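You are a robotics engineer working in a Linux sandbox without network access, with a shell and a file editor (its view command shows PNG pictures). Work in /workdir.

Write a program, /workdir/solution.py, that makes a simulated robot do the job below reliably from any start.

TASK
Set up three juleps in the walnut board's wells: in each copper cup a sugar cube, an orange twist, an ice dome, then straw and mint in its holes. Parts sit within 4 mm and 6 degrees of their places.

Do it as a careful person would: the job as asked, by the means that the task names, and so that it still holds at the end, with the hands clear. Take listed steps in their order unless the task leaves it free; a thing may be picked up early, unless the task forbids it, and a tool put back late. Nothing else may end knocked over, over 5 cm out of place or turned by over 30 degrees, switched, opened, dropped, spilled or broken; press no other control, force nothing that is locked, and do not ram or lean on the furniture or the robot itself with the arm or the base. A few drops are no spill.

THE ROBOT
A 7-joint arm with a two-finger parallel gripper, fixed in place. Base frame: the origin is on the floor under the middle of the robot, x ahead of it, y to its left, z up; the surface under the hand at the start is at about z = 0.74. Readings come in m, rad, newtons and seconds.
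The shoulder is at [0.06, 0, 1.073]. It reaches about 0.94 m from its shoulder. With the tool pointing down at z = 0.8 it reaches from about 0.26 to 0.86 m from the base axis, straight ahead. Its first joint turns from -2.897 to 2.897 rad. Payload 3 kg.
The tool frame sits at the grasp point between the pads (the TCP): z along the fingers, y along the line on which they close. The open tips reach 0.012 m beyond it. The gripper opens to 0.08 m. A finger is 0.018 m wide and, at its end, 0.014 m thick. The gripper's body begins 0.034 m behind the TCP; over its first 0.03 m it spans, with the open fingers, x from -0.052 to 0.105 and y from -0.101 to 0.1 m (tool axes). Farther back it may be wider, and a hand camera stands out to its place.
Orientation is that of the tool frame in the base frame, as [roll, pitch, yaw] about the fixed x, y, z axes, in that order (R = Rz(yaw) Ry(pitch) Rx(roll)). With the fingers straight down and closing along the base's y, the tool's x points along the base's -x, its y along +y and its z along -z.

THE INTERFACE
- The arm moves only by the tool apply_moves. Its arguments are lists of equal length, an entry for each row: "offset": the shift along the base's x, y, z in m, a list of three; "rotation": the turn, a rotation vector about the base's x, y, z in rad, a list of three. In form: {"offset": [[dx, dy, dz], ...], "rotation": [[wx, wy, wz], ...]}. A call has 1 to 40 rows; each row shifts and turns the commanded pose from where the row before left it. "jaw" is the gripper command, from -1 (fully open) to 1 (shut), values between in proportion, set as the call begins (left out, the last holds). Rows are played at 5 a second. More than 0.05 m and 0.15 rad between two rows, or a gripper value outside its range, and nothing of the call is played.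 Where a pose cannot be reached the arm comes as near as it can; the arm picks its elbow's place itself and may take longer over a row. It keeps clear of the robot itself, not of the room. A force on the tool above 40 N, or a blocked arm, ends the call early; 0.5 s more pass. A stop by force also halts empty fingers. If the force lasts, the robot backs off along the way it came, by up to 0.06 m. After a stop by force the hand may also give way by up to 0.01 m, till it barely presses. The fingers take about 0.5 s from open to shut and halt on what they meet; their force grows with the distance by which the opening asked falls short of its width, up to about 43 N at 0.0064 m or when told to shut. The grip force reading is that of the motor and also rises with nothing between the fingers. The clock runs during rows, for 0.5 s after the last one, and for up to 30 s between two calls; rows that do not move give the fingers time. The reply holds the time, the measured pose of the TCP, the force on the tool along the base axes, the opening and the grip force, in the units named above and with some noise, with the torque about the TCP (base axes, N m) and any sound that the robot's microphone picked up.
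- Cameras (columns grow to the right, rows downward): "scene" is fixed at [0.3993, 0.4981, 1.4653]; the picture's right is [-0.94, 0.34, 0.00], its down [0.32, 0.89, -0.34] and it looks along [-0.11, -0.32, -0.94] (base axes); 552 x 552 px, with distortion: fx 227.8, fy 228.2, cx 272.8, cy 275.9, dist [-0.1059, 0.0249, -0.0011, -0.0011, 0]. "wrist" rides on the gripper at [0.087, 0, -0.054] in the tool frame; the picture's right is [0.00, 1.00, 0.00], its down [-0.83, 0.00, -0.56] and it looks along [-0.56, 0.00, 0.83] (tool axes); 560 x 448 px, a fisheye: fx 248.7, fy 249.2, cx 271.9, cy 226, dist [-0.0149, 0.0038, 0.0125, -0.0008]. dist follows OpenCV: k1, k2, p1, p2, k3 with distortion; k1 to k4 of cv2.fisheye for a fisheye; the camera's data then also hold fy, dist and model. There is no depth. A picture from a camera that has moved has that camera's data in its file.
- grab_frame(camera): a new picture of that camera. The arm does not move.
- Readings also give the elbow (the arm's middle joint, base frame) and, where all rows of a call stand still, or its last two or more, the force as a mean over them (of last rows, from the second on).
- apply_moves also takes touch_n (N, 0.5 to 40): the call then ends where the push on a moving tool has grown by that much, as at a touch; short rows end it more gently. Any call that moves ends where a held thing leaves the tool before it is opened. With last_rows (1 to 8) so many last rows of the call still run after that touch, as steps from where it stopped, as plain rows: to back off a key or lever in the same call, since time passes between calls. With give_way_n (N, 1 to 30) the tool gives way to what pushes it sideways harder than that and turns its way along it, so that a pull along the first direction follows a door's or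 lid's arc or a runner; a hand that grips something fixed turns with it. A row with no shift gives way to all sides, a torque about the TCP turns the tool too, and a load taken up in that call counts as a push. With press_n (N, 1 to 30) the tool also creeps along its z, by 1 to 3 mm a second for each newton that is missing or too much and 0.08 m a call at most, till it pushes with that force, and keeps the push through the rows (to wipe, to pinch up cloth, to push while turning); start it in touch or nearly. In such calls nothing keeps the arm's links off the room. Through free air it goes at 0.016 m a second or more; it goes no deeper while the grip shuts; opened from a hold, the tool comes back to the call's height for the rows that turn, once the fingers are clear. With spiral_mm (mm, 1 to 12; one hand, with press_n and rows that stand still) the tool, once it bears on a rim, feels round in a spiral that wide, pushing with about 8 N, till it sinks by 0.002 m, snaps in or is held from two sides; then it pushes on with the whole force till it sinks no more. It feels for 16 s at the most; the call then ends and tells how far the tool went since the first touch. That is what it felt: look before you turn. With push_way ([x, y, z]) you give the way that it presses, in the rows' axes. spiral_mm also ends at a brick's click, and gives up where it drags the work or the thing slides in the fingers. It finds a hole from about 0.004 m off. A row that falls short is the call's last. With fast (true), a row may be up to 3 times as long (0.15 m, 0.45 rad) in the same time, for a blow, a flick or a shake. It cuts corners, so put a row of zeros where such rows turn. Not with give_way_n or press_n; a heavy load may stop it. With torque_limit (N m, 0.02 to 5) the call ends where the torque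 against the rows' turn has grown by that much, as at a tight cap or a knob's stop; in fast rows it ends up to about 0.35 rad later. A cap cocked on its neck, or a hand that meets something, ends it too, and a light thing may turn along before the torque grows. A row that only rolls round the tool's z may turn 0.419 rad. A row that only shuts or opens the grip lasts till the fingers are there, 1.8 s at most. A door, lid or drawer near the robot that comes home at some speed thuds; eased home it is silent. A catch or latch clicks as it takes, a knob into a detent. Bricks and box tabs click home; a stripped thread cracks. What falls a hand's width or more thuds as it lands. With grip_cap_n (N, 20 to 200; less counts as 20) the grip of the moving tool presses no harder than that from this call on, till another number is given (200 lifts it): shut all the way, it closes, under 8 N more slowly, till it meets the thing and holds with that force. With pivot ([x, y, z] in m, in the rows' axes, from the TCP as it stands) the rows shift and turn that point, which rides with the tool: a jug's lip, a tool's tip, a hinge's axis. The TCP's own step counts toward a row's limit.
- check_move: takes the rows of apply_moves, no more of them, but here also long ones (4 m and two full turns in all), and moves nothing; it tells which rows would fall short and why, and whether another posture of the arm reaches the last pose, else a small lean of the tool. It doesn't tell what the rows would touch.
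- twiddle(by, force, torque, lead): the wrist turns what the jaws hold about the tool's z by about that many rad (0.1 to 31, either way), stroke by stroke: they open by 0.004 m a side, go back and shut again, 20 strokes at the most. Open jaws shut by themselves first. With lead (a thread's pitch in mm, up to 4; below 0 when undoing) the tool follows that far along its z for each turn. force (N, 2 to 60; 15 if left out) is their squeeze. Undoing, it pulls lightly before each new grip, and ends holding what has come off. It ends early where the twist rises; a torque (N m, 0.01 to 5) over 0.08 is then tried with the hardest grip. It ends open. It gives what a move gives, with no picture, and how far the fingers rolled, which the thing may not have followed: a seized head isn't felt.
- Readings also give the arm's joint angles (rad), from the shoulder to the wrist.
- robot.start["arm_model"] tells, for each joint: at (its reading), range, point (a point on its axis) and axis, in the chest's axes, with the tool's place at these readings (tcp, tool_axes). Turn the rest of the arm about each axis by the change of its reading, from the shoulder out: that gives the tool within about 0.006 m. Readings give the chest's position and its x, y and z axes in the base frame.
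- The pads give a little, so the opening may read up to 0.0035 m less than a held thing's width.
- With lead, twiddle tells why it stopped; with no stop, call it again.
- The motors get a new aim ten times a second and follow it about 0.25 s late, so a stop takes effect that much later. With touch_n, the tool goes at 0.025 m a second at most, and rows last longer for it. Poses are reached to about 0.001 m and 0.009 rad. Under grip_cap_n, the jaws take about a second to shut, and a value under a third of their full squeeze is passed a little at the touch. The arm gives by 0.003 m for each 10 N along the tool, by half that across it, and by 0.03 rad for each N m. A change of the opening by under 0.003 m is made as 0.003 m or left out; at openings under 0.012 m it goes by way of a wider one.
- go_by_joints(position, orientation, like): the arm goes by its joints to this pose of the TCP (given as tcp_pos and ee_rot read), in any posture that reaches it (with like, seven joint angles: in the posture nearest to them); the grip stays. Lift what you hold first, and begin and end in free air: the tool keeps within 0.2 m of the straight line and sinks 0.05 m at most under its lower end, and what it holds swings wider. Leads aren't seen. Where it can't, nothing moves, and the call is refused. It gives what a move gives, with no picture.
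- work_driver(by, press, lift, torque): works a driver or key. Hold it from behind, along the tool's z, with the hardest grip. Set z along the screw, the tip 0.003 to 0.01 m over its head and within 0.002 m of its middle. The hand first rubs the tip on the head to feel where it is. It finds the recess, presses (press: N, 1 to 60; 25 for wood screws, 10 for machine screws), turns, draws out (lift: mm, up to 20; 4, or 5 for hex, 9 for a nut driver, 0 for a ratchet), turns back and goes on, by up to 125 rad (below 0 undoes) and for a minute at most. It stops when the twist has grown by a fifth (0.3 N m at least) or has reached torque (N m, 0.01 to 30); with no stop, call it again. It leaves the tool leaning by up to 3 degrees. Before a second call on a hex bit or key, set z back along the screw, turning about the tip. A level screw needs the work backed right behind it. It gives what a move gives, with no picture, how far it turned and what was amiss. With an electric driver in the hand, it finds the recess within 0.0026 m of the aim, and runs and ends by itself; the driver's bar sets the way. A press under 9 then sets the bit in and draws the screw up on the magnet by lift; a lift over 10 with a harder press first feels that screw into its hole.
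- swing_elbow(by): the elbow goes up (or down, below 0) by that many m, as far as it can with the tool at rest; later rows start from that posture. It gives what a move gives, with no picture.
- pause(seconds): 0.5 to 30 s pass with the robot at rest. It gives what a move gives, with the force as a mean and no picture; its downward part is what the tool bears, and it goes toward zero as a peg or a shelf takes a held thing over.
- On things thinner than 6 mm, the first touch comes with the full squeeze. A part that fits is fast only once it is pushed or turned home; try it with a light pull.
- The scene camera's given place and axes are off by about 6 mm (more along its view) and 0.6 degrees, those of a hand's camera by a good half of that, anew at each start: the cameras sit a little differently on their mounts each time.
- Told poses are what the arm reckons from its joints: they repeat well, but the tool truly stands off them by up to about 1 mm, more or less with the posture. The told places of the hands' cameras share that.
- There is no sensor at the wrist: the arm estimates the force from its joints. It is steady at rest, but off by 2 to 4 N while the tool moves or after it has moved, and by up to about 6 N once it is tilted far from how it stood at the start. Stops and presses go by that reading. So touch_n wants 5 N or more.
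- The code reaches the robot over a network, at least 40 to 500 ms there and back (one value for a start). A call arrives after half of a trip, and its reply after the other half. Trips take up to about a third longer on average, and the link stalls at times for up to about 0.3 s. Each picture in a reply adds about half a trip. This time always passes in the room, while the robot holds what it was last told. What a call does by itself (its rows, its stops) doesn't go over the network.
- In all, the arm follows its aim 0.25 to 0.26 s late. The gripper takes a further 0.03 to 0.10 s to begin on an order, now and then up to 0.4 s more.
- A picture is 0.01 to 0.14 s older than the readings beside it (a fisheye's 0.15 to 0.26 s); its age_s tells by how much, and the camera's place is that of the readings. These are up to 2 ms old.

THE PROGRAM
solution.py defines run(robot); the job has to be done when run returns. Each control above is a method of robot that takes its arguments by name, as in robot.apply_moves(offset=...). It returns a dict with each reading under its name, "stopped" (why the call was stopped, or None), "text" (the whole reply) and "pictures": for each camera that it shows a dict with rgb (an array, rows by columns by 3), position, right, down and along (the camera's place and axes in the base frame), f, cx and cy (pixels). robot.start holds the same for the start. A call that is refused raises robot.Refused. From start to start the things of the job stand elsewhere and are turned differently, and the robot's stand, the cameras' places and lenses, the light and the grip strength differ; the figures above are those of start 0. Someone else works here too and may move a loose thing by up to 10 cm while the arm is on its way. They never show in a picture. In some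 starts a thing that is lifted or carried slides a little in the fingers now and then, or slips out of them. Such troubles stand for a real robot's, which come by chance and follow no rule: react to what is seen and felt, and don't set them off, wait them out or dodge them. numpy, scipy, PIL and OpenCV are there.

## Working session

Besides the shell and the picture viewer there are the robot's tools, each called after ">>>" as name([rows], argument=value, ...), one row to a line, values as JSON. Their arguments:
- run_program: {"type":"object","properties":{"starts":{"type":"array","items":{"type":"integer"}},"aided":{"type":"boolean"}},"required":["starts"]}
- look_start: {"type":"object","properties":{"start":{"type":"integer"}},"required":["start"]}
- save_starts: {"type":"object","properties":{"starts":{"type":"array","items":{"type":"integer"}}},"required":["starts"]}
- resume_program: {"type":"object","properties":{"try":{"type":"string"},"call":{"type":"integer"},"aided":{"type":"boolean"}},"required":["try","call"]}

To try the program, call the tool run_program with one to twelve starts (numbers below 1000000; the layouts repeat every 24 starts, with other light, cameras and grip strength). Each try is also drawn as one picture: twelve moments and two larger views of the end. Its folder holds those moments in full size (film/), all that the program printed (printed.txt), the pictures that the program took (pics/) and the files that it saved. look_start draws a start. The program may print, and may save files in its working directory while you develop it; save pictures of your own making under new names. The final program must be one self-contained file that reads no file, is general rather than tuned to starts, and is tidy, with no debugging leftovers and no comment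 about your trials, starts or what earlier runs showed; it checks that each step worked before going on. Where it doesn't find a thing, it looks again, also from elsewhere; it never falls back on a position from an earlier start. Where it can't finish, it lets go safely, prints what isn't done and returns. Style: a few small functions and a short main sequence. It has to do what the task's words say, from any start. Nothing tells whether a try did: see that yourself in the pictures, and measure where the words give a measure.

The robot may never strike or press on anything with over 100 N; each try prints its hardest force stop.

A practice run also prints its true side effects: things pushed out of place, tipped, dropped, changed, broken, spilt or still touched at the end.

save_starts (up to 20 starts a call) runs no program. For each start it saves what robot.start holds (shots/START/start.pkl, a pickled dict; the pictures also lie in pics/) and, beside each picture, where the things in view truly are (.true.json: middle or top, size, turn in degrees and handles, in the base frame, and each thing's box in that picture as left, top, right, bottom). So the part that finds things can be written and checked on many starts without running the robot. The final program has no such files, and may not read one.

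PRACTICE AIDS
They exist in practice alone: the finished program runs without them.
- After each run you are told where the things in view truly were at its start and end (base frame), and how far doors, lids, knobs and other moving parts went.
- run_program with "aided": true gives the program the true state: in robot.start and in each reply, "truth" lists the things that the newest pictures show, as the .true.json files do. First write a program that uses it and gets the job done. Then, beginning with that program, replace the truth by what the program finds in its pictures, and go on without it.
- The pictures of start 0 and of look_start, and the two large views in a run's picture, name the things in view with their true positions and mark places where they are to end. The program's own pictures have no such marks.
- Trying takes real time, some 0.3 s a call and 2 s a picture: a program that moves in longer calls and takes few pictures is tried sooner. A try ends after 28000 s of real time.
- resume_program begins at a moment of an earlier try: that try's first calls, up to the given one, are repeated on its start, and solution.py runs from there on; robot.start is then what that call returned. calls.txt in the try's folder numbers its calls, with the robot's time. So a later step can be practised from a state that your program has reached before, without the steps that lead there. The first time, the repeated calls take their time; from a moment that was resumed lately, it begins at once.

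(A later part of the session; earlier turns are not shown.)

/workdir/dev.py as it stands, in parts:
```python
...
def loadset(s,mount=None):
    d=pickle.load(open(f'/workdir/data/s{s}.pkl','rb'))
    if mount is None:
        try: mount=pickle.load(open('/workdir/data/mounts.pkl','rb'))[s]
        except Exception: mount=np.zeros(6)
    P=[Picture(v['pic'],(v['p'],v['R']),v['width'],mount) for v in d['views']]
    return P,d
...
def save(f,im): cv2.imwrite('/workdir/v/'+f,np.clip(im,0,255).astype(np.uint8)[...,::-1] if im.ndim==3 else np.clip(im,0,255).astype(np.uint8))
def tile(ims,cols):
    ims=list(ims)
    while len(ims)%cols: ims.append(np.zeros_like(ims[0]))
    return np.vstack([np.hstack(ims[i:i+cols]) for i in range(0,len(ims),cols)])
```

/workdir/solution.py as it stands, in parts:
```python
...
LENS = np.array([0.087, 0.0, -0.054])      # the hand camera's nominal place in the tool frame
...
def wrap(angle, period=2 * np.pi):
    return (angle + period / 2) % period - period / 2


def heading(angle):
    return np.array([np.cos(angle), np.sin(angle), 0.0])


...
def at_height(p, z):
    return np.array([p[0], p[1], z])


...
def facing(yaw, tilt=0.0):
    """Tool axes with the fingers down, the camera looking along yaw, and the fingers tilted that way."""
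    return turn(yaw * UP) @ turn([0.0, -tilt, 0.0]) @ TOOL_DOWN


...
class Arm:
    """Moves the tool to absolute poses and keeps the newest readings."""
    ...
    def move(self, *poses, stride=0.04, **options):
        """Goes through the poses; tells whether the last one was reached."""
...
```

```bash
cd /workdir; cat src/c_pic.py src/d_cal.py dev.py t1.py; cat solution.py | tail -80
```

```text
# ------------------------------------------------------------------ pictures

class Picture:
    """A picture of the hand camera, with the mapping between its pixels and the room."""

    def __init__(self, data, tool, width, mount):
        self.rgb = np.asarray(data["rgb"], np.float32)
        self.tool, self.width = tool, width
        self.told_place = np.array(data["position"], float)
        self.told_axes = Rotation.from_matrix([data["right"], data["down"], data["along"]]).as_matrix()
        self.K = np.array([[data["f"], 0, data["cx"]], [0, data["fy"], data["cy"]], [0, 0, 1.0]])
        self.dist = np.array(data["dist"], float)
        self.remount(mount)
        self.free = self.free_pixels()

    def remount(self, mount):
        """Applies the camera's measured offset from its told place: a turn and a shift in its own axes."""
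        self.axes = turn(mount[:3]) @ self.told_axes
        self.place = self.told_place + mount[3:] @ self.told_axes

    def pixels(self, points):
        v = (points - self.place) @ self.axes.T
        r = np.hypot(v[..., 0], v[..., 1]) + 1e-9
        a = np.arctan2(r, v[..., 2])
        a2, k = a * a, self.dist
        scale = a * (1 + a2 * (k[0] + a2 * (k[1] + a2 * (k[2] + a2 * k[3])))) / r
        scale = np.where(a < 1.4, scale, 10 / r)
        return v[..., :2] * scale[..., None] * self.K.diagonal()[:2] + self.K[:2, 2]

    def own_rays(self, pixels):
        flat = cv2.fisheye.undistortPoints(np.array(pixels, float).reshape(-1, 1, 2), self.K, self.dist)
        return unit(np.c_[flat.reshape(-1, 2), np.ones(len(flat))]).reshape(np.shape(pixels)[:-1] + (3,))

    def rays(self, pixels):
        return self.own_rays(pixels) @ self.axes

    def on_level(self, pixels, z):
        rays = self.rays(pixels)
        return self.place + rays * (z - self.place[2]) / np.minimum(rays[..., 2:], -1e-3)

    def from_tool(self, points):
        return self.tool[0] + np.asarray(points) @ self.tool[1].T

    def cover(self, mask, points):
        """Clears the pixels behind a convex body."""
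        outline = cv2.convexHull(np.round(self.pixels(np.asarray(points))).astype(np.int32))
        cv2.fillConvexPoly(mask, outline, 0)

    def free_pixels(self):
        """The pixels that show the room: inside the lens circle and not hidden by the hand."""
        rows, columns = np.indices(self.rgb.shape[:2])
        radius = np.hypot(columns - self.K[0, 2], rows - self.K[1, 2])
        mask = (radius < 1.08 * self.K[0, 0]).astype(np.uint8)
        edge = self.pixels(self.from_tool([[0.021, y, -0.030] for y in np.linspace(-0.14, 0.14, 29)]))
        mask[rows > np.interp(columns, edge[:, 0], edge[:, 1])] = 0
        for side in (-1, 1):
            for part in ([(0.014, -0.002, 0.016), (-0.012, -0.002, 0.018)],
                         [(-0.004, -0.002, 0.016), (-0.024, 0.002, 0.028), (-0.036, 0.002, 0.028)]):
                self.cover(mask, self.from_tool([[x, side * (self.width / 2 + y), z] for z, *ys in part
                                                 for y in ys for x in (-0.012, 0.012)]))
        mask[[0, -1]] = mask[:, [0, -1]] = 0
        return mask

    def sample(self, image, points):
        """The values of one of this picture's layers where the points show."""
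        return self.at(image, self.pixels(points))

    @staticmethod
    def at(image, pixels):
        flat = pixels.reshape(-1, 2).astype(np.float32)
        padded = np.resize(flat, (-(-len(flat) // 256), 256, 2))
        values = cv2.remap(image, padded, None, cv2.INTER_LINEAR)
        return values.reshape((-1,) + image.shape[2:])[:len(flat)].reshape(pixels.shape[:-1] + image.shape[2:])


class Grid:
    """Square cells over a patch of the counter."""

    def __init__(self, middle, reach, cell):
        self.cell = cell
        self.size = 2 * int(round(reach / cell)) + 1
        self.corner = np.array(middle[:2]) - cell * (self.size // 2)

    def points(self, z):
        rows, columns = np.indices((self.size, self.size))
        return self.place(np.stack([columns, rows], -1), z)

    def place(self, cells, z):
        flat = self.corner + np.asarray(cells) * self.cell
        return np.concatenate([flat, np.broadcast_to(z, flat.shape[:-1])[..., None]], -1)

    def cells(self, points):
        return (np.asarray(points)[..., :2] - self.corner) / self.cell


def matched_pixels(pictures):
    """Pixel pairs that show the same spot in two pictures, as (first, second, pixels, pixels)."""
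    sift, features, pairs = cv2.SIFT_create(1500, contrastThreshold=0.015), [], []
    for picture in pictures:
        grid = Grid(picture.on_level(picture.K[:2, 2], COUNTER), 0.42, 0.0012)
        pixels = picture.pixels(grid.points(COUNTER))
        gray = np.uint8(picture.at(picture.rgb.mean(2), pixels))
        mask = cv2.erode(picture.at(picture.free, pixels), np.ones((11, 11)))
        keys, codes = sift.detectAndCompute(gray, mask)
        spots = grid.place(np.reshape([key.pt for key in keys], (-1, 2)) - 0.25, COUNTER)
        features.append((picture.pixels(spots), codes))
    for i, j in zip(*np.triu_indices(len(pictures), 1)):
        if min(len(features[i][0]), len(features[j][0])) > 10:
            matches = cv2.BFMatcher().knnMatch(features[i][1], features[j][1], 2)
            good = np.array([(a.queryIdx, a.trainIdx) for a, b in matches if a.distance < 0.7 * b.distance])
            if len(good) > 10 and np.linalg.norm(pictures[i].place - pictures[j].place) > 0.05:
                pairs.append((pictures[i], pictures[j], features[i][0][good[:, 0]], features[j][0][good[:, 1]]))
    return pairs


def crossing(place_a, rays_a, place_b, rays_b):
    """Where pairs of rays pass each other, and how far apart, as an angle."""
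    normal = np.cross(rays_a, rays_b)
    square = (normal ** 2).sum(-1) + 1e-9
    along_a = (np.cross(place_b - place_a, rays_b) * normal).sum(-1) / square
    along_b = (np.cross(place_b - place_a, rays_a) * normal).sum(-1) / square
    points = (place_a + along_a[..., None] * rays_a + place_b + along_b[..., None] * rays_b) / 2
    return points, ((place_b - place_a) * normal).sum(-1) / np.sqrt(square) / np.hypot(along_a, along_b)


def step_edge(profile):
    """Where a profile rises most steeply, in samples."""
    slope = ndimage.gaussian_filter1d(profile, 3.0, order=1)
    return float(np.argmax(slope))


def pad_marks(pictures):
    """Pixels on the outer edge and on the tip of each finger's dark pad."""
    picture = pictures[0]
    image = np.percentile([p.rgb.mean(2) for p in pictures], 70, axis=0).astype(np.float32)
    span, marks = np.arange(-0.007, 0.007, 0.0001), []
    for side in (-1, 1):
        y, z = np.meshgrid(picture.width / 2 + PAD[1] + span, PAD[2] + span)
        spots = picture.pixels(picture.from_tool(np.stack([0 * y + PAD[0], side * y, z], -1)))
        patch = picture.at(image, spots)
        outer = step_edge(patch[10:45].mean(0))
        inside = max(int(outer) - 35, 15)
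        tip = step_edge(patch[:, inside - 15:inside + 15].mean(1))
        marks.append((side, spots[30, int(outer)], spots[int(tip), inside]))
    return marks


def calibrate(pictures):
    """The camera's offset on its mount, from spots seen in several pictures and from the finger pads."""
    pairs = [(a, a.own_rays(u), b, b.own_rays(v)) for a, b, u, v in matched_pixels(pictures)]
    first, marks = pictures[0], pad_marks(pictures)

    def meetings(mount):
        for picture in pictures:
            picture.remount(mount)
        found = [crossing(a.place, u @ a.axes, b.place, v @ b.axes) for a, u, b, v in pairs]
        return np.vstack([f[0] for f in found]), np.concatenate([f[1] for f in found])

    def on_pad(pixel):
        lens, ray = (first.place - first.tool[0]) @ first.tool[1], first.rays(pixel) @ first.tool[1]
        return lens + ray * (PAD[0] - lens[0]) / ray[0]

    def misfit(mount):
        gaps = meetings(mount)[1][likely]
        pads = [(side * on_pad(outer)[1] - first.width / 2 - PAD[1], on_pad(tip)[2] - PAD[2])
                for side, outer, tip in marks]
        return np.r_[250 * gaps, np.repeat(1000 * np.ravel(pads), WEIGHT), mount / 0.02]

    points, gaps = meetings(np.zeros(6))
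    likely = (np.abs(gaps) < 0.04) & (np.abs(points[:, 2] - COUNTER - 0.12) < 0.16)
    mount = least_squares(misfit, np.zeros(6), loss="cauchy", f_scale=0.4, x_scale=0.001).x
    points, gaps = meetings(mount)
    if DEBUG: DEBUG.append([(side * on_pad(outer)[1] - first.width / 2, on_pad(tip)[2]) for side, outer, tip in marks])
    return mount, points[likely & (np.abs(gaps) < 0.002)]
import glob,pickle,time,sys
exec(''.join(open(f).read() for f in sorted(glob.glob('/workdir/src/*.py'))))
COUNTER=0.74
def loadset(s,mount=None):
    d=pickle.load(open(f'/workdir/data/s{s}.pkl','rb'))
    if mount is None:
        try: mount=pickle.load(open('/workdir/data/mounts.pkl','rb'))[s]
        except Exception: mount=np.zeros(6)
    P=[Picture(v['pic'],(v['p'],v['R']),v['width'],mount) for v in d['views']]
    return P,d
def truth(d,name): return [t for t in d['truth'] if name in t['name']]
def save(f,im): cv2.imwrite('/workdir/v/'+f,np.clip(im,0,255).astype(np.uint8)[...,::-1] if im.ndim==3 else np.clip(im,0,255).astype(np.uint8))
def tile(ims,cols):
    ims=list(ims)
    while len(ims)%cols: ims.append(np.zeros_like(ims[0]))
    return np.vstack([np.hstack(ims[i:i+cols]) for i in range(0,len(ims),cols)])
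import dev
from dev import *
dev.PAD=(0.009,0.0086,0.0088); dev.WEIGHT=int(sys.argv[1]); dev.DEBUG=[0]
out={};Z=[];L=[]
for s in range(24):
    P,d=loadset(s,np.zeros(6)); t=time.time()
    L+=[np.r_[(p.told_place-p.tool[0])@p.tool[1],p.told_axes[2]@p.tool[1]] for p in P]
    m,X=calibrate(P)
    z=X[:,2]; h,b=np.histogram(z,np.arange(0.725,0.755,0.001)); z0=b[np.argmax(ndimage.gaussian_filter1d(h*1.,1))]+.0005
    z0=np.median(z[abs(z-z0)<0.003]); Z.append(z0)
    print(s,np.round(np.degrees(m[:3]),2),np.round(m[3:]*1e3,1),'z %.4f'%z0,np.round(np.ravel(dev.DEBUG[-1])*1e3,1))
    out[s]=m
print(np.mean(Z),np.std(Z),np.mean(list(out.values()),0)); print(np.mean(L,0),np.std(L,0))
pickle.dump(out,open('data/mounts.pkl','wb'))
        low, high = self.limits[:, 0] + margin, self.limits[:, 1] - margin
        low[3] = 0.62
        low[2], high[2] = -0.8, 0.8
        azimuth = self.azimuth(p)
        q = np.array([azimuth, 0.4, 0.0, 1.9, 0.0, 0.8, azimuth - self.split(p, R)[1]])
        for _ in range(60):
            q = np.clip(q, low, high)
            here, axes_now, points, axes = self.forward(q)
            error = np.r_[p - here, 0.3 * turn_vector(R @ axes_now.T)]
            if np.linalg.norm(error) < 5e-4:
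                return q
            J = np.vstack([np.cross(axes, here - points).T, 0.3 * axes.T])
            step = J.T @ np.linalg.solve(J @ J.T + 2e-4 * np.eye(6), error)
            J[:, ((q <= low) & (step < 0)) | ((q >= high) & (step > 0))] = 0.0
            step = J.T @ np.linalg.solve(J @ J.T + 2e-4 * np.eye(6), error)
            q = q + step * min(1.0, 0.4 / (np.abs(step).max() + 1e-9))
        return None


class Arm:
    """Moves the tool to absolute poses and keeps the newest readings."""

    def __init__(self, robot):
        self.robot = robot
        self.joints = Kinematics(robot.start)
        self.read(robot.start)
        self.aim = self.p, self.R

    def read(self, reply):
        self.p = np.array(reply["tcp_pos"])
        self.R = Rotation.from_euler("xyz", reply["ee_rot"]).as_matrix()
        self.force = np.array(reply["contact_force"])
        self.width = reply["grip_width"]
        self.stopped = reply["stopped"]
        self.reply = reply

    def steps(self, start, end, stride):
        """Poses from start to end, near enough to each other to be rows."""
        (p0, R0), (p1, R1) = start, end
        (lean0, yaw0), (lean1, yaw1) = self.joints.split(p0, R0), self.joints.split(p1, R1)
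        angle = np.linalg.norm(lean1 - lean0) + abs(yaw1 - yaw0)
        count = int(np.ceil(max(np.linalg.norm(p1 - p0) / stride, angle / 0.14, 1)))
        return [(p0 + (p1 - p0) * s, turn(lean0 + (lean1 - lean0) * s) @ facing(yaw0 + (yaw1 - yaw0) * s))
                for s in np.arange(1, count + 1) / count]

    def move(self, *poses, stride=0.04, **options):
        """Goes through the poses; tells whether the last one was reached."""
        path = [self.aim]
        for pose in poses:
            path += self.steps(path[-1], pose, stride)
        for first in range(0, len(path) - 1, 40):
            part = path[first:first + 41]
            self.read(self.robot.apply_moves(
                offset=[(b[0] - a[0]).tolist() for a, b in zip(part, part[1:])],
                rotation=[turn_vector(b[1] @ a[1].T).tolist() for a, b in zip(part, part[1:])], **options))
            self.aim = part[-1]
            if self.stopped or np.linalg.norm(self.p - self.aim[0]) > 0.008:
                self.aim = self.p, self.R
                return False
        return True
import pickle
def run(robot):
    a=Arm(robot); K=a.joints; out=[]
    def snap():
        r=robot.grab_frame(camera='wrist'); out.append(dict(pic=r['pictures']['wrist'],p=a.p,R=a.R,width=a.width))
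    def look(c,yaw,tilt):
        for pull in np.arange(0,0.3,0.02):
            R=facing(yaw,tilt); p=c-pull*heading(K.azimuth(c))-R@LENS
            if K.solve(p,R) is not None: break
        ok=a.move((p,R))
        a.move((p,R)); snap()
    T=robot.start['truth']
    look(np.array([0.36,0.27,1.27]),0.7,-0.2)
    D=[t for t in T if 'dome' in t['name']]
    n=np.radians(D[0]['yaw']+90); v=heading(n); u=heading(n+np.pi/2)
    o=min([np.array(t['centre']) for t in D],key=lambda c:c@u); o[2]=0
    for uu,vv,z,yaw,tilt in [(0.2,-0.24,1.08,0,-0.25),(-0.04,-0.26,1.08,0,-0.25),(-0.28,-0.24,1.08,0,-0.25),(-0.36,-0.06,1.08,0.3,0),(-0.18,-0.06,1.08,0,0),(0.0,-0.06,1.08,0,0),(0.2,-0.08,1.08,-0.3,0),
                             (0.12,0.0,1.07,-1.3,-0.3),(-0.1,0.04,1.06,1.5,0.1),(-0.2,0.06,1.08,2.6,-0.3),(0.04,0.06,1.08,3.0,-0.3)]:
        look(o+uu*u+vv*v+z*UP,n+yaw,tilt)
    pickle.dump(dict(views=out,truth=T,start={k:v for k,v in robot.start.items()}),open('survey.pkl','wb'))
```

View /workdir/start0/pics/000_scene.png

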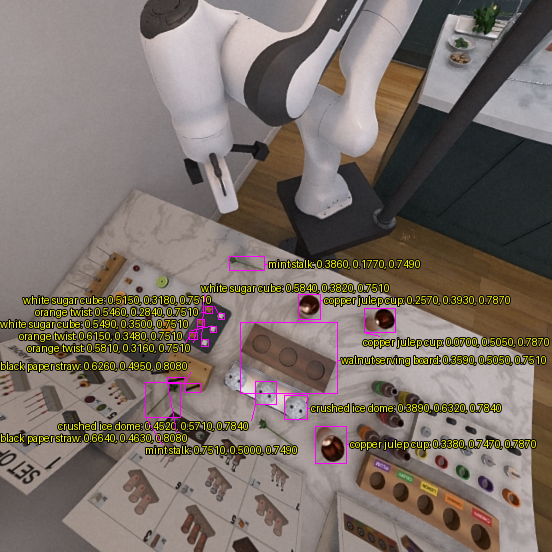

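```bash
cd /workdir; python -c "
from dev import *
P,d=loadset(3)
save('a.png',tile([p.rgb for p in P],4))
for t in d['truth']: print(t)
"; ls runs | tail; cat vw.py
```

```text
{'name': 'walnut serving board', 'centre': [0.522, 0.43, 0.751], 'size': [0.27, 0.095, 0.022], 'yaw': -46.0, 'tilt': 0, 'foot_top_z': [0.74, 0.762]}
{'name': 'copper julep cup', 'centre': [0.37, 0.58, 0.787], 'size': [0.06, 0.06, 0.095], 'yaw': 157.0, 'tilt': 0, 'foot_top_z': [0.74, 0.835]}
{'name': 'white sugar cube', 'centre': [0.646, 0.272, 0.751], 'size': [0.015, 0.015, 0.015], 'yaw': -49.0, 'tilt': 0, 'foot_top_z': [0.744, 0.759]}
{'name': 'orange twist', 'centre': [0.677, 0.237, 0.751], 'size': [0.024, 0.016, 0.014], 'yaw': -55.0, 'tilt': 0, 'foot_top_z': [0.744, 0.758]}
{'name': 'crushed ice dome', 'centre': [0.53, 0.579, 0.784], 'size': [0.058, 0.058, 0.08], 'yaw': -43.0, 'tilt': 0, 'foot_top_z': [0.744, 0.823]}
{'name': 'black paper straw', 'centre': [0.812, 0.428, 0.808], 'size': [0.007, 0.007, 0.125], 'yaw': -51.0, 'tilt': 0, 'foot_top_z': [0.746, 0.871]}
{'name': 'mint stalk', 'centre': [0.684, 0.58, 0.749], 'size': [0.033, 0.031, 0.124], 'yaw': -104.0, 'tilt': 83, 'foot_top_z': [0.726, 0.772]}
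{'name': 'copper julep cup', 'centre': [0.382, 0.378, 0.787], 'size': [0.06, 0.06, 0.095], 'yaw': -136.0, 'tilt': 0, 'foot_top_z': [0.74, 0.835]}
{'name': 'white sugar cube', 'centre': [0.682, 0.303, 0.751], 'size': [0.015, 0.015, 0.015], 'yaw': -42.0, 'tilt': 0, 'foot_top_z': [0.744, 0.759]}
{'name': 'orange twist', 'centre': [0.712, 0.268, 0.751], 'size': [0.024, 0.016, 0.014], 'yaw': -49.0, 'tilt': 0, 'foot_top_z': [0.744, 0.758]}
{'name': 'crushed ice dome', 'centre': [0.594, 0.519, 0.784], 'size': [0.058, 0.058, 0.08], 'yaw': -43.0, 'tilt': 0, 'foot_top_z': [0.744, 0.823]}
{'name': 'black paper straw', 'centre': [0.844, 0.389, 0.808], 'size': [0.007, 0.007, 0.125], 'yaw': -51.0, 'tilt': 0, 'foot_top_z': [0.746, 0.871]}
{'name': 'mint stalk', 'centre': [0.487, 0.282, 0.749], 'size': [0.033, 0.031, 0.124], 'yaw': 0.0, 'tilt': 83, 'foot_top_z': [0.726, 0.772]}
{'name': 'copper julep cup', 'centre': [0.474, 0.717, 0.787], 'size': [0.06, 0.06, 0.095], 'yaw': -16.0, 'tilt': 0, 'foot_top_z': [0.74, 0.835]}
{'name': 'white sugar cube', 'centre': [0.717, 0.334, 0.751], 'size': [0.015, 0.015, 0.015], 'yaw': -35.0, 'tilt': 0, 'foot_top_z': [0.744, 0.759]}
{'name': 'orange twist', 'centre': [0.748, 0.299, 0.751], 'size': [0.024, 0.016, 0.014], 'yaw': -43.0, 'tilt': 0, 'foot_top_z': [0.744, 0.758]}
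010_start38
010_start39
010_start40
010_start41
010_start42
010_start43
010_start44
010_start45
010_start46
010_start47
import sys,cv2,pickle,numpy as np
# usage: vw.py out scale cols [crop x0,y0,x1,y1] files...
out=sys.argv[1]; sc=float(sys.argv[2]); cols=int(sys.argv[3]); fs=sys.argv[4:]
crop=None
if ',' in fs[0]: crop=[int(v) for v in fs[0].split(',')]; fs=fs[1:]
ims=[]
for f in fs:
    if f.endswith('.pkl'):
        r=pickle.load(open(f,'rb')); im=list(r['pictures'].values())[0]['rgb'][:,:,::-1].copy()
    else: im=cv2.imread(f)
    if crop: im=im[crop[1]:crop[3],crop[0]:crop[2]]
    im=cv2.resize(im,None,fx=sc,fy=sc,interpolation=cv2.INTER_CUBIC if sc>=1 else cv2.INTER_AREA)
    cv2.putText(im,f.split('/')[-1][:24],(4,14),0,0.45,(0,255,255),1)
    ims.append(im)
h=max(i.shape[0] for i in ims); w=max(i.shape[1] for i in ims)
ims=[cv2.copyMakeBorder(i,0,h-i.shape[0],0,w-i.shape[1],0) for i in ims]
while len(ims)%cols: ims.append(np.zeros_like(ims[0]))
cv2.imwrite(out,np.vstack([np.hstack(ims[i:i+cols]) for i in range(0,len(ims),cols)]))
```

View /workdir/v/a.png

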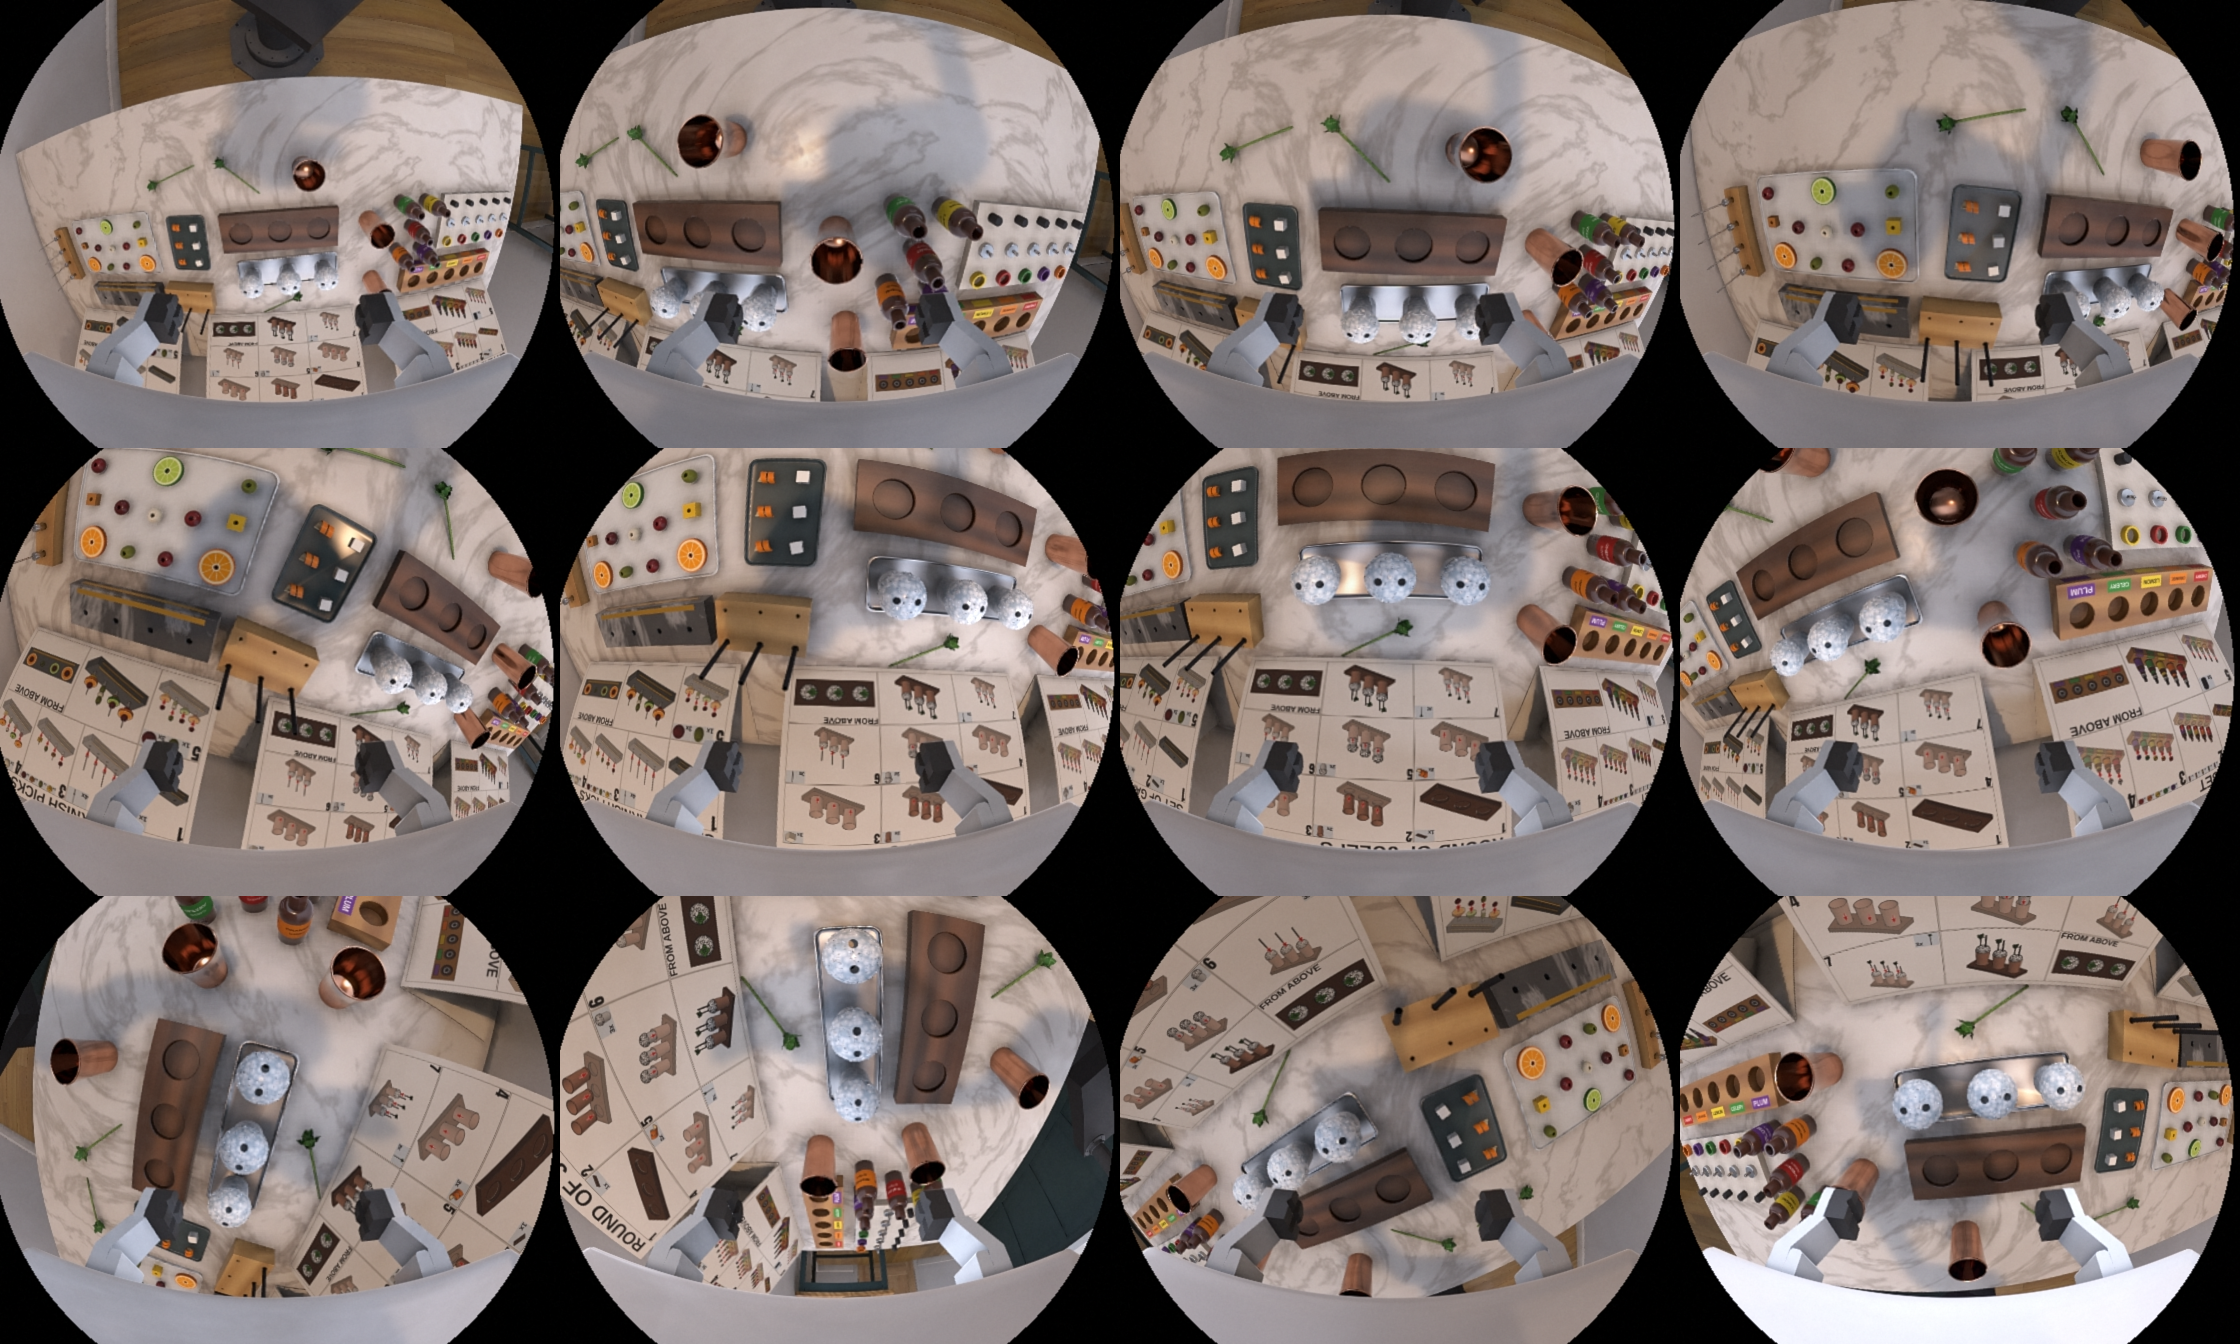

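```bash
cd /workdir; cp solution.py survey_prog.py; mkdir -p exp; cat > mk.sh <<'E'
#!/bin/bash
# usage: mk.sh extra.py  -> solution.py = src/[a-c]* + extra
cat src/a_*.py src/b_*.py src/c_*.py "$@" > solution.py
E
chmod +x mk.sh
cat > exp/common.py <<'E'

import pickle
class X:
    def __init__(s,robot):
        s.robot=robot; s.a=Arm(robot); s.K=s.a.joints; s.n=0; s.T=robot.start['truth']; s.views=[]
    def all(s,name): return [t for t in s.T if name in t['name']]
    def snap(s,cam='wrist',show=None):
        s.a.move(s.a.aim)
        r=s.robot.grab_frame(camera=cam)
        if cam=='wrist': s.views.append(dict(pic=r['pictures']['wrist'],p=s.a.p,R=s.a.R,width=s.a.width))
        if show:
            for t in r['truth']:
                if any(k in t['name'] for k in show): print('   T',t['name'],t['centre'],t['yaw'],t['tilt'],t['foot_top_z'])
        return r
    def log(s,w):
        a=s.a; print(w,'t %.1f'%a.reply['time_s'],np.round(a.p,4),'F',a.force,'w',a.width,a.reply['finger_force'],a.stopped, a.reply.get('sound',''))
    def jaw(s,w,**k):
        s.a.move(s.a.aim,s.a.aim,jaw=float(np.clip(1-w/0.04,-1,1)),**k)
    def go(s,p,R,**k): return s.a.move((np.array(p,float),R),**k)
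    def over(s,p,R,z=0.98):
        s.a.move((at_height(s.a.aim[0],z),s.a.aim[1]),(at_height(p,z),R))
    def done(s): pickle.dump(dict(views=s.views,truth=s.T),open('views.pkl','wb'))
E
cat > exp/e1.py <<'E'
def run(robot):
    x=X(robot); a=x.a
    B=x.all('board')[0]; bc=np.array(B['centre']); ax=np.radians(B['yaw'])
    n=ax+np.pi/2
    if heading(n)@bc<0: n+=np.pi
    left=heading(n+np.pi/2)
    Rn=facing(n); Ra=facing(n+np.pi/2)
    cups=sorted(x.all('cup'),key=lambda t:np.hypot(*t['centre'][:2]))
    wells=[bc,bc+0.088*left]
    for c,w in zip(cups,wells):
        c=np.array(c['centre'])
        x.over(c,Ra); x.go(at_height(c,0.822),Ra); x.log('at cup')
        x.jaw(0,grip_cap_n=20); x.log('grip'); x.jaw(0); x.log('grip')
        x.over(w,Ra); x.snap(show=['cup'])
        x.go(at_height(w,0.85),Ra); x.log('above')
        x.go(at_height(w,0.825),Ra,touch_n=6); x.log('touch'); print(a.reply['text'])
        x.jaw(0.08); x.over(w,Ra); x.snap(show=['cup','board'])
    for i,w in enumerate(wells):
      for name,off in (('cube',0.008),('twist',-0.008)):
        t=x.all(name)[i]; c=np.array(t['centre']); yaw=np.radians(t['yaw'])
        yaw=n+wrap(yaw-n,np.pi/2)+np.pi/2
        R=facing(yaw)
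        x.jaw(0.03)
        x.over(c,R,0.95); x.go(at_height(c,0.763),R); x.log('at '+name); x.snap()
        x.jaw(0); x.log('grip'); x.jaw(0); x.log('grip'); wd=a.width
        R=Ra if name=='cube' else Rn
        R=Rn
        p=w+off*left*0
        x.over(p,R,0.93); x.snap(show=[name])
        x.go(at_height(p,0.87),R)
        x.go(at_height(p,0.81),R,touch_n=6); x.log('touch'); x.snap(show=[name,'cup'])
        x.jaw(wd+0.005); x.log('open');print(a.reply['text'])
        x.over(p,R,0.93); x.go(at_height(p,0.93)-Rn@LENS*[1,1,0],facing(n,0)); x.snap(show=[name,'cup'])
    x.jaw(0.08)
    for i,w in enumerate(wells):
        t=x.all('dome')[i]; c=np.array(t['centre']); yaw=n+wrap(np.radians(t['yaw'])-n-np.pi/2,np.pi)+np.pi/2
        R=facing(yaw)
        x.over(c,R); x.go(at_height(c,0.803+0.004*i),R); x.log('at dome'); x.snap()
        x.jaw(0); x.log('grip'); x.jaw(0); x.log('grip')
        x.over(w,Ra,1.0); x.snap(show=['dome'])
        x.go(at_height(w,0.92),Ra)
        x.go(at_height(w,0.84),Ra,touch_n=6); x.log('touch'); x.snap(show=['dome','cup'])
        x.jaw(0.08); x.over(w,Ra,1.0); x.snap(show=['dome','cup'])
    x.go(at_height(bc,0.95)-0.12*heading(n),facing(n,0.9)); x.snap()
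    x.done()
E
./mk.sh exp/common.py exp/e1.py
```

```text
(no output)
```

>>> run_program(starts=[3], aided=true)

```text
start 3: the program ran to its end; ended at 194 s after 140 calls; force stops 3, the hardest at 48 N; side effects: none; picture: runs/011_start3/film.png
truly, at the start (base frame, m): walnut serving board middle [0.522, 0.43, 0.751], turned -46.0 degrees; copper julep cup middle [0.37, 0.58, 0.787], turned 157.0 degrees; white sugar cube middle [0.646, 0.272, 0.751], turned -49.0 degrees; orange twist middle [0.677, 0.237, 0.751], turned -55.0 degrees; crushed ice dome middle [0.53, 0.579, 0.784], turned -43.0 degrees; black paper straw middle [0.812, 0.428, 0.808], turned -51.0 degrees; mint stalk middle [0.684, 0.58, 0.749], turned -104.0 degrees; copper julep cup middle [0.382, 0.378, 0.787], turned -136.0 degrees; white sugar cube middle [0.682, 0.303, 0.751], turned -42.0 degrees; orange twist middle [0.712, 0.268, 0.751], turned -49.0 degrees; crushed ice dome middle [0.594, 0.519, 0.784], turned -43.0 degrees; black paper straw middle [0.844, 0.389, 0.808], turned -51.0 degrees; mint stalk middle [0.487, 0.282, 0.749], turned 0.0 degrees; copper julep cup middle [0.474, 0.717, 0.787], turned -16.0 degrees; white sugar cube middle [0.717, 0.334, 0.751], turned -35.0 degrees; orange twist middle [0.748, 0.299, 0.751], turned -43.0 degrees
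truly, at the end (base frame, m): walnut serving board middle [0.522, 0.43, 0.751], turned -46.0 degrees; copper julep cup middle [0.564, 0.497, 0.782], turned 93.0 degrees; orange twist middle [0.684, 0.236, 0.751], turned -59.0 degrees; crushed ice dome middle [0.533, 0.597, 0.784], turned -38.0 degrees; black paper straw middle [0.812, 0.428, 0.808], turned -51.0 degrees; mint stalk middle [0.684, 0.58, 0.749], turned -104.0 degrees; copper julep cup middle [0.752, 0.189, 0.779], turned -80.0 degrees; white sugar cube middle [0.682, 0.303, 0.751], turned -42.0 degrees; orange twist middle [0.578, 0.518, 0.758], turned 62.0 degrees; crushed ice dome middle [0.628, 0.499, 0.784], turned -42.0 degrees; black paper straw middle [0.844, 0.389, 0.808], turned -51.0 degrees; mint stalk middle [0.487, 0.282, 0.749], turned 0.0 degrees; copper julep cup middle [0.474, 0.717, 0.787], turned -16.0 degrees; white sugar cube middle [0.717, 0.334, 0.751], turned -35.0 degrees; orange twist middle [0.748, 0.299, 0.751], turned -43.0 degrees; crushed ice dome middle [0.662, 0.454, 0.784], turned -43.0 degrees
0.299, 0.751] -43.0 0 [0.744, 0.758]
at dome t 151.7 [0.5303 0.5789 0.9123] F [0.  1.  5.6] w 0.0228 0.1 stopped in row 4: the force on the tool passed its limit at 48 N (the readings are from after the stop); the commanded pose is now the measured one 
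grip t 154.2 [0.5303 0.5788 0.9121] F [0.3 1.2 3.8] w 0.0 9.0 None 
grip t 155.1 [0.5303 0.5788 0.9122] F [0.2 1.6 3.7] w 0.0 9.0 None 
   T crushed ice dome [0.532, 0.58, 0.784] -43.0 0 [0.744, 0.823]
   T crushed ice dome [0.594, 0.519, 0.784] -43.0 0 [0.744, 0.823]
touch t 164.2 [0.5215 0.4303 0.8397] F [0.2 1.6 3.5] w 0.0 8.8 None 
   T copper julep cup [0.53, 0.579, 0.871] -112.0 1 [0.822, 0.919]
   T crushed ice dome [0.532, 0.58, 0.784] -43.0 0 [0.744, 0.823]
   T copper julep cup [0.752, 0.189, 0.779] -80.0 71 [0.728, 0.83]
   T crushed ice dome [0.594, 0.519, 0.784] -43.0 0 [0.744, 0.823]
   T copper julep cup [0.474, 0.717, 0.787] -16.0 0 [0.74, 0.835]
   T copper julep cup [0.53, 0.579, 0.871] -112.0 1 [0.822, 0.919]
   T crushed ice dome [0.532, 0.58, 0.784] -43.0 0 [0.744, 0.823]
   T copper julep cup [0.752, 0.189, 0.779] -80.0 71 [0.728, 0.83]
   T crushed ice dome [0.594, 0.519, 0.784] -43.0 0 [0.744, 0.823]
   T copper julep cup [0.474, 0.717, 0.787] -16.0 0 [0.74, 0.835]
at dome t 172.3 [0.594  0.5198 0.8065] F [-0.4  1.4  1.7] w 0.0801 0.1 None 
grip t 175.2 [0.5936 0.52   0.81  ] F [-0.3  1.3  5.5] w 0.0552 15.7 None 
grip t 176.1 [0.5936 0.5201 0.81  ] F [-0.3  1.   5.6] w 0.0552 16.2 None 
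   T crushed ice dome [0.532, 0.58, 0.784] -43.0 0 [0.744, 0.823]
   T crushed ice dome [0.617, 0.5, 0.784] -43.0 0 [0.744, 0.823]
touch t 182.7 [0.4617 0.4941 0.8768] F [-0.1  2.4  3.6] w 0.0 0.0 stopped in row 3: the force on the tool changed by as much as was asked; the commanded pose now lies on the row's line, as far along as the tool got 
   T copper julep cup [0.531, 0.588, 0.871] -109.0 13 [0.818, 0.925]
   T crushed ice dome [0.536, 0.595, 0.784] -38.0 0 [0.744, 0.824]
   T copper julep cup [0.752, 0.189, 0.779] -80.0 71 [0.728, 0.83]
   T crushed ice dome [0.617, 0.5, 0.784] -43.0 0 [0.744, 0.823]
   T copper julep cup [0.474, 0.717, 0.787] -16.0 0 [0.74, 0.835]
   T copper julep cup [0.564, 0.497, 0.782] 93.0 73 [0.734, 0.829]
   T crushed ice dome [0.533, 0.597, 0.784] -38.0 0 [0.744, 0.823]
   T copper julep cup [0.752, 0.189, 0.779] -80.0 71 [0.728, 0.83]
   T crushed ice dome [0.628, 0.499, 0.784] -42.0 0 [0.744, 0.823]
   T copper julep cup [0.474, 0.717, 0.787] -16.0 0 [0.74, 0.835]
```

```bash
cd /workdir; head -c 7000 runs/011_start3/printed.txt
```

```text
at cup t 5.7 [0.3821 0.3779 0.8222] F [0.4 0.3 1.8] w 0.0801 0.0 None 
grip t 7.5 [0.382  0.3775 0.8217] F [ 0.3 -0.1  1.4] w 0.0591 18.7 None 
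grip t 8.4 [0.382  0.3775 0.8217] F [ 0.2 -0.3  1.4] w 0.0591 18.7 None 
   T copper julep cup [0.37, 0.58, 0.787] 157.0 0 [0.74, 0.835]
   T copper julep cup [0.522, 0.43, 0.946] -136.0 0 [0.898, 0.994]
   T copper julep cup [0.474, 0.717, 0.787] -16.0 0 [0.74, 0.835]
above t 13.0 [0.5218 0.43   0.8496] F [1.9 1.2 0.7] w 0.0591 18.7 None 
touch t 14.7 [0.5219 0.4306 0.8336] F [-0.7  1.4  1.2] w 0.0591 18.5 stopped in row 1: the force on the tool changed by as much as was asked; the commanded pose now lies on the row's line, as far along as the tool got 
time_s: 14.7
tcp_pos: [0.5219, 0.4306, 0.8336]
ee_rot: [-3.138, -0.002, -0.801]
contact_force: [-0.7, 1.4, 1.2]
moment: [-0.26, 0.07, 0.08]
grip_width: 0.0591
finger_force: 18.5
joint angles: [0.787, 0.579, -0.038, 1.901, 0.031, 0.658, -1.609]
elbow: [0.2332, 0.169, 1.2922]
joints allow a turn about the tool's z of: [4.189, -2.618]
chest position: [-0.0, 0.0, 1.0731]
chest axes: [[1.0, 0.0, 0.0], [0.0, 1.0, 0.0], [0.0, 0.0, 1.0]]
stopped in row 1: the force on the tool changed by as much as was asked; the commanded pose now lies on the row's line, as far along as the tool got
   T walnut serving board [0.522, 0.43, 0.751] -46.0 0 [0.74, 0.762]
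   T copper julep cup [0.37, 0.58, 0.787] 157.0 0 [0.74, 0.835]
   T copper julep cup [0.522, 0.431, 0.799] -136.0 0 [0.752, 0.847]
   T copper julep cup [0.474, 0.717, 0.787] -16.0 0 [0.74, 0.835]
at cup t 21.6 [0.3706 0.5796 0.822 ] F [-1.1  0.5  3.5] w 0.0801 0.0 None 
grip t 23.6 [0.3703 0.5791 0.8213] F [-1.   0.2  2.1] w 0.0588 18.6 None 
grip t 24.6 [0.3703 0.5791 0.8213] F [-0.9  0.1  2.2] w 0.0588 18.5 None 
   T copper julep cup [0.461, 0.493, 0.946] 157.0 0 [0.899, 0.994]
   T copper julep cup [0.522, 0.431, 0.799] -136.0 0 [0.752, 0.847]
   T copper julep cup [0.474, 0.717, 0.787] -16.0 0 [0.74, 0.835]
above t 29.0 [0.4613 0.4927 0.8493] F [-0.5  0.4  1.8] w 0.0588 18.1 None 
touch t 30.7 [0.4611 0.4928 0.8329] F [0.5 1.  2.6] w 0.0585 17.7 stopped in row 1: the force on the tool changed by as much as was asked; the commanded pose now lies on the row's line, as far along as the tool got 
time_s: 30.7
tcp_pos: [0.4611, 0.4928, 0.8329]
ee_rot: [3.138, 0.004, -0.805]
contact_force: [0.5, 1.0, 2.6]
moment: [-0.18, 0.13, 0.02]
grip_width: 0.0585
finger_force: 17.7
joint angles: [0.866, 0.592, 0.023, 1.878, -0.014, 0.675, -1.443]
elbow: [0.2171, 0.1873, 1.2889]
joints allow a turn about the tool's z of: [4.014, -2.793]
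chest position: [-0.0, 0.0, 1.0731]
chest axes: [[1.0, 0.0, 0.0], [0.0, 1.0, 0.0], [0.0, 0.0, 1.0]]
stopped in row 1: the force on the tool changed by as much as was asked; the commanded pose now lies on the row's line, as far along as the tool got
   T walnut serving board [0.522, 0.43, 0.751] -46.0 0 [0.74, 0.762]
   T copper julep cup [0.461, 0.494, 0.799] 157.0 0 [0.752, 0.847]
   T copper julep cup [0.522, 0.431, 0.799] -136.0 0 [0.752, 0.847]
   T copper julep cup [0.474, 0.717, 0.787] -16.0 0 [0.74, 0.835]
at cube t 40.8 [0.646  0.2714 0.763 ] F [0.2 2.7 3.4] w 0.0315 0.0 None 
grip t 43.2 [0.6454 0.2716 0.7628] F [-0.2  2.3  2.7] w 0.0144 16.5 None 
grip t 44.2 [0.6454 0.2716 0.7628] F [-0.4  2.5  2.5] w 0.0144 17.0 None 
   T white sugar cube [0.521, 0.429, 0.919] -136.0 0 [0.911, 0.926]
   T white sugar cube [0.682, 0.303, 0.751] -42.0 0 [0.744, 0.759]
   T white sugar cube [0.717, 0.334, 0.751] -35.0 0 [0.744, 0.759]
touch t 52.2 [0.5225 0.4299 0.8378] F [0.  1.2 3.5] w 0.0144 16.7 stopped in row 2: the force on the tool changed by as much as was asked; the commanded pose now lies on the row's line, as far along as the tool got 
   T copper julep cup [0.461, 0.494, 0.799] 157.0 0 [0.752, 0.847]
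   T white sugar cube [0.52, 0.43, 0.827] -136.0 0 [0.819, 0.834]
   T copper julep cup [0.521, 0.431, 0.8] -136.0 1 [0.752, 0.848]
   T white sugar cube [0.682, 0.303, 0.751] -42.0 0 [0.744, 0.759]
   T copper julep cup [0.474, 0.717, 0.787] -16.0 0 [0.74, 0.835]
   T white sugar cube [0.717, 0.334, 0.751] -35.0 0 [0.744, 0.759]
open t 58.9 [0.5213 0.4298 0.8382] F [0.7 0.7 4.7] w 0.015 0.0 None 
time_s: 58.9
tcp_pos: [0.5213, 0.4298, 0.8382]
ee_rot: [3.14, -0.003, -2.377]
contact_force: [0.7, 0.7, 4.7]
mean force: [0.59, 0.68, 4.43]
moment: [-0.19, 0.07, -0.02]
grip_width: 0.015
finger_force: 0.0
joint angles: [0.963, 0.583, -0.223, 1.899, 0.195, 0.684, -0.141]
elbow: [0.2131, 0.1869, 1.293]
joints allow a turn about the tool's z of: [2.618, -4.189]
chest position: [-0.0, 0.0, 1.0731]
chest axes: [[1.0, 0.0, 0.0], [0.0, 1.0, 0.0], [0.0, 0.0, 1.0]]
   T copper julep cup [0.461, 0.494, 0.799] 157.0 0 [0.752, 0.847]
   T white sugar cube [0.591, 0.483, 0.852] -124.0 0 [0.844, 0.859]
   T copper julep cup [0.583, 0.491, 0.888] -135.0 0 [0.84, 0.936]
   T white sugar cube [0.682, 0.303, 0.751] -42.0 0 [0.744, 0.759]
   T copper julep cup [0.474, 0.717, 0.787] -16.0 0 [0.74, 0.835]
   T white sugar cube [0.717, 0.334, 0.751] -35.0 0 [0.744, 0.759]
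at twist t 72.4 [0.677  0.2372 0.8458] F [-0.9  1.4  7.6] w 0.0222 0.1 stopped in row 5: the force on the tool passed its limit at 48 N (the readings are from after the stop); the commanded pose is now the measured one 
grip t 74.9 [0.6765 0.2371 0.8449] F [0.9 1.7 3.1] w 0.0 17.4 None 
grip t 75.8 [0.6766 0.2371 0.8449] F [0.9 1.6 3.1] w 0.0 18.0 None 
   T orange twist [0.677, 0.238, 0.751] -55.0 0 [0.744, 0.758]
   T orange twist [0.712, 0.268, 0.751] -49.0 0 [0.744, 0.758]
   T orange twist [0.748, 0.299, 0.751] -43.0 0 [0.744, 0.758]
touch t 84.1 [0.5225 0.43   0.8114] F [0.4 0.  7.9] w 0.0 18.5 None 
   T copper julep cup [0.461, 0.494, 0.799] 157.0 0 [0.752, 0.847]
   T orange twist [0.677, 0.238, 0.751] -55.0 0 [0.744, 0.758]
   T copper julep cup [0.677, 0.24, 0.805] -55.0 0 [0.758, 0.853]
   T orange twist [0.712, 0.268, 0.751] -49.0 0 [0.744, 0.758]
   T copper julep cup [0.474, 0.717, 0.787] -16.0 0 [0.74, 0.835]
   T orange twist [0.748, 0.299, 0.751] -43.0 0 [0.744, 0.758]
open t 86.8 [0.5226 0.43   0.8112] F [-1.2  1.2  4. ] w 0.0039 0.0 None 
time_s: 86.8
tcp_pos: [0.5226, 0.43, 0.8112]
ee_rot: [3.131, 0.005, -2.377]
contact_force: [-1.2, 1.2, 4.0]
mean force: [-0.95, 1.2, 3.92]
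moment: [-0.16, 0.01, -0.02]
grip_width: 0.0039
finger_force: 0.0
joint angles: [0.92, 0.632, -0.178, 1.894, 0.197, 0.628, -0.148]
elbow: [0.224, 0.1919, 1.28]
joints allow a turn about the tool's z of: [2.618, -4.189]
chest position: [-0.0, 0.0, 1.0731]
chest axes: [[1.0, 0.0, 0.0], [0.0, 1.0, 0.0], [0.0, 0.0, 1.0]]
stops so far: 1, the hardest at 48 N
   T copper julep cup [0.461, 0.494, 0.799] 157.0 0 [0.752, 0.847]
   T orange twist [0.677, 0.238, 0.751] -55.0 0 [0.744, 0.758]
   T copper julep cup [0.677, 0.24, 0.805] -55.0 0 [0.758, 0.853]
   T orange twist [0.712, 0.268, 0.751] -49.0 0 [0.744, 0.758]
   T copper julep cup [0.474, 0.717, 0.787] -16.0 0 [0.74, 0.835]
   T orange tw
```

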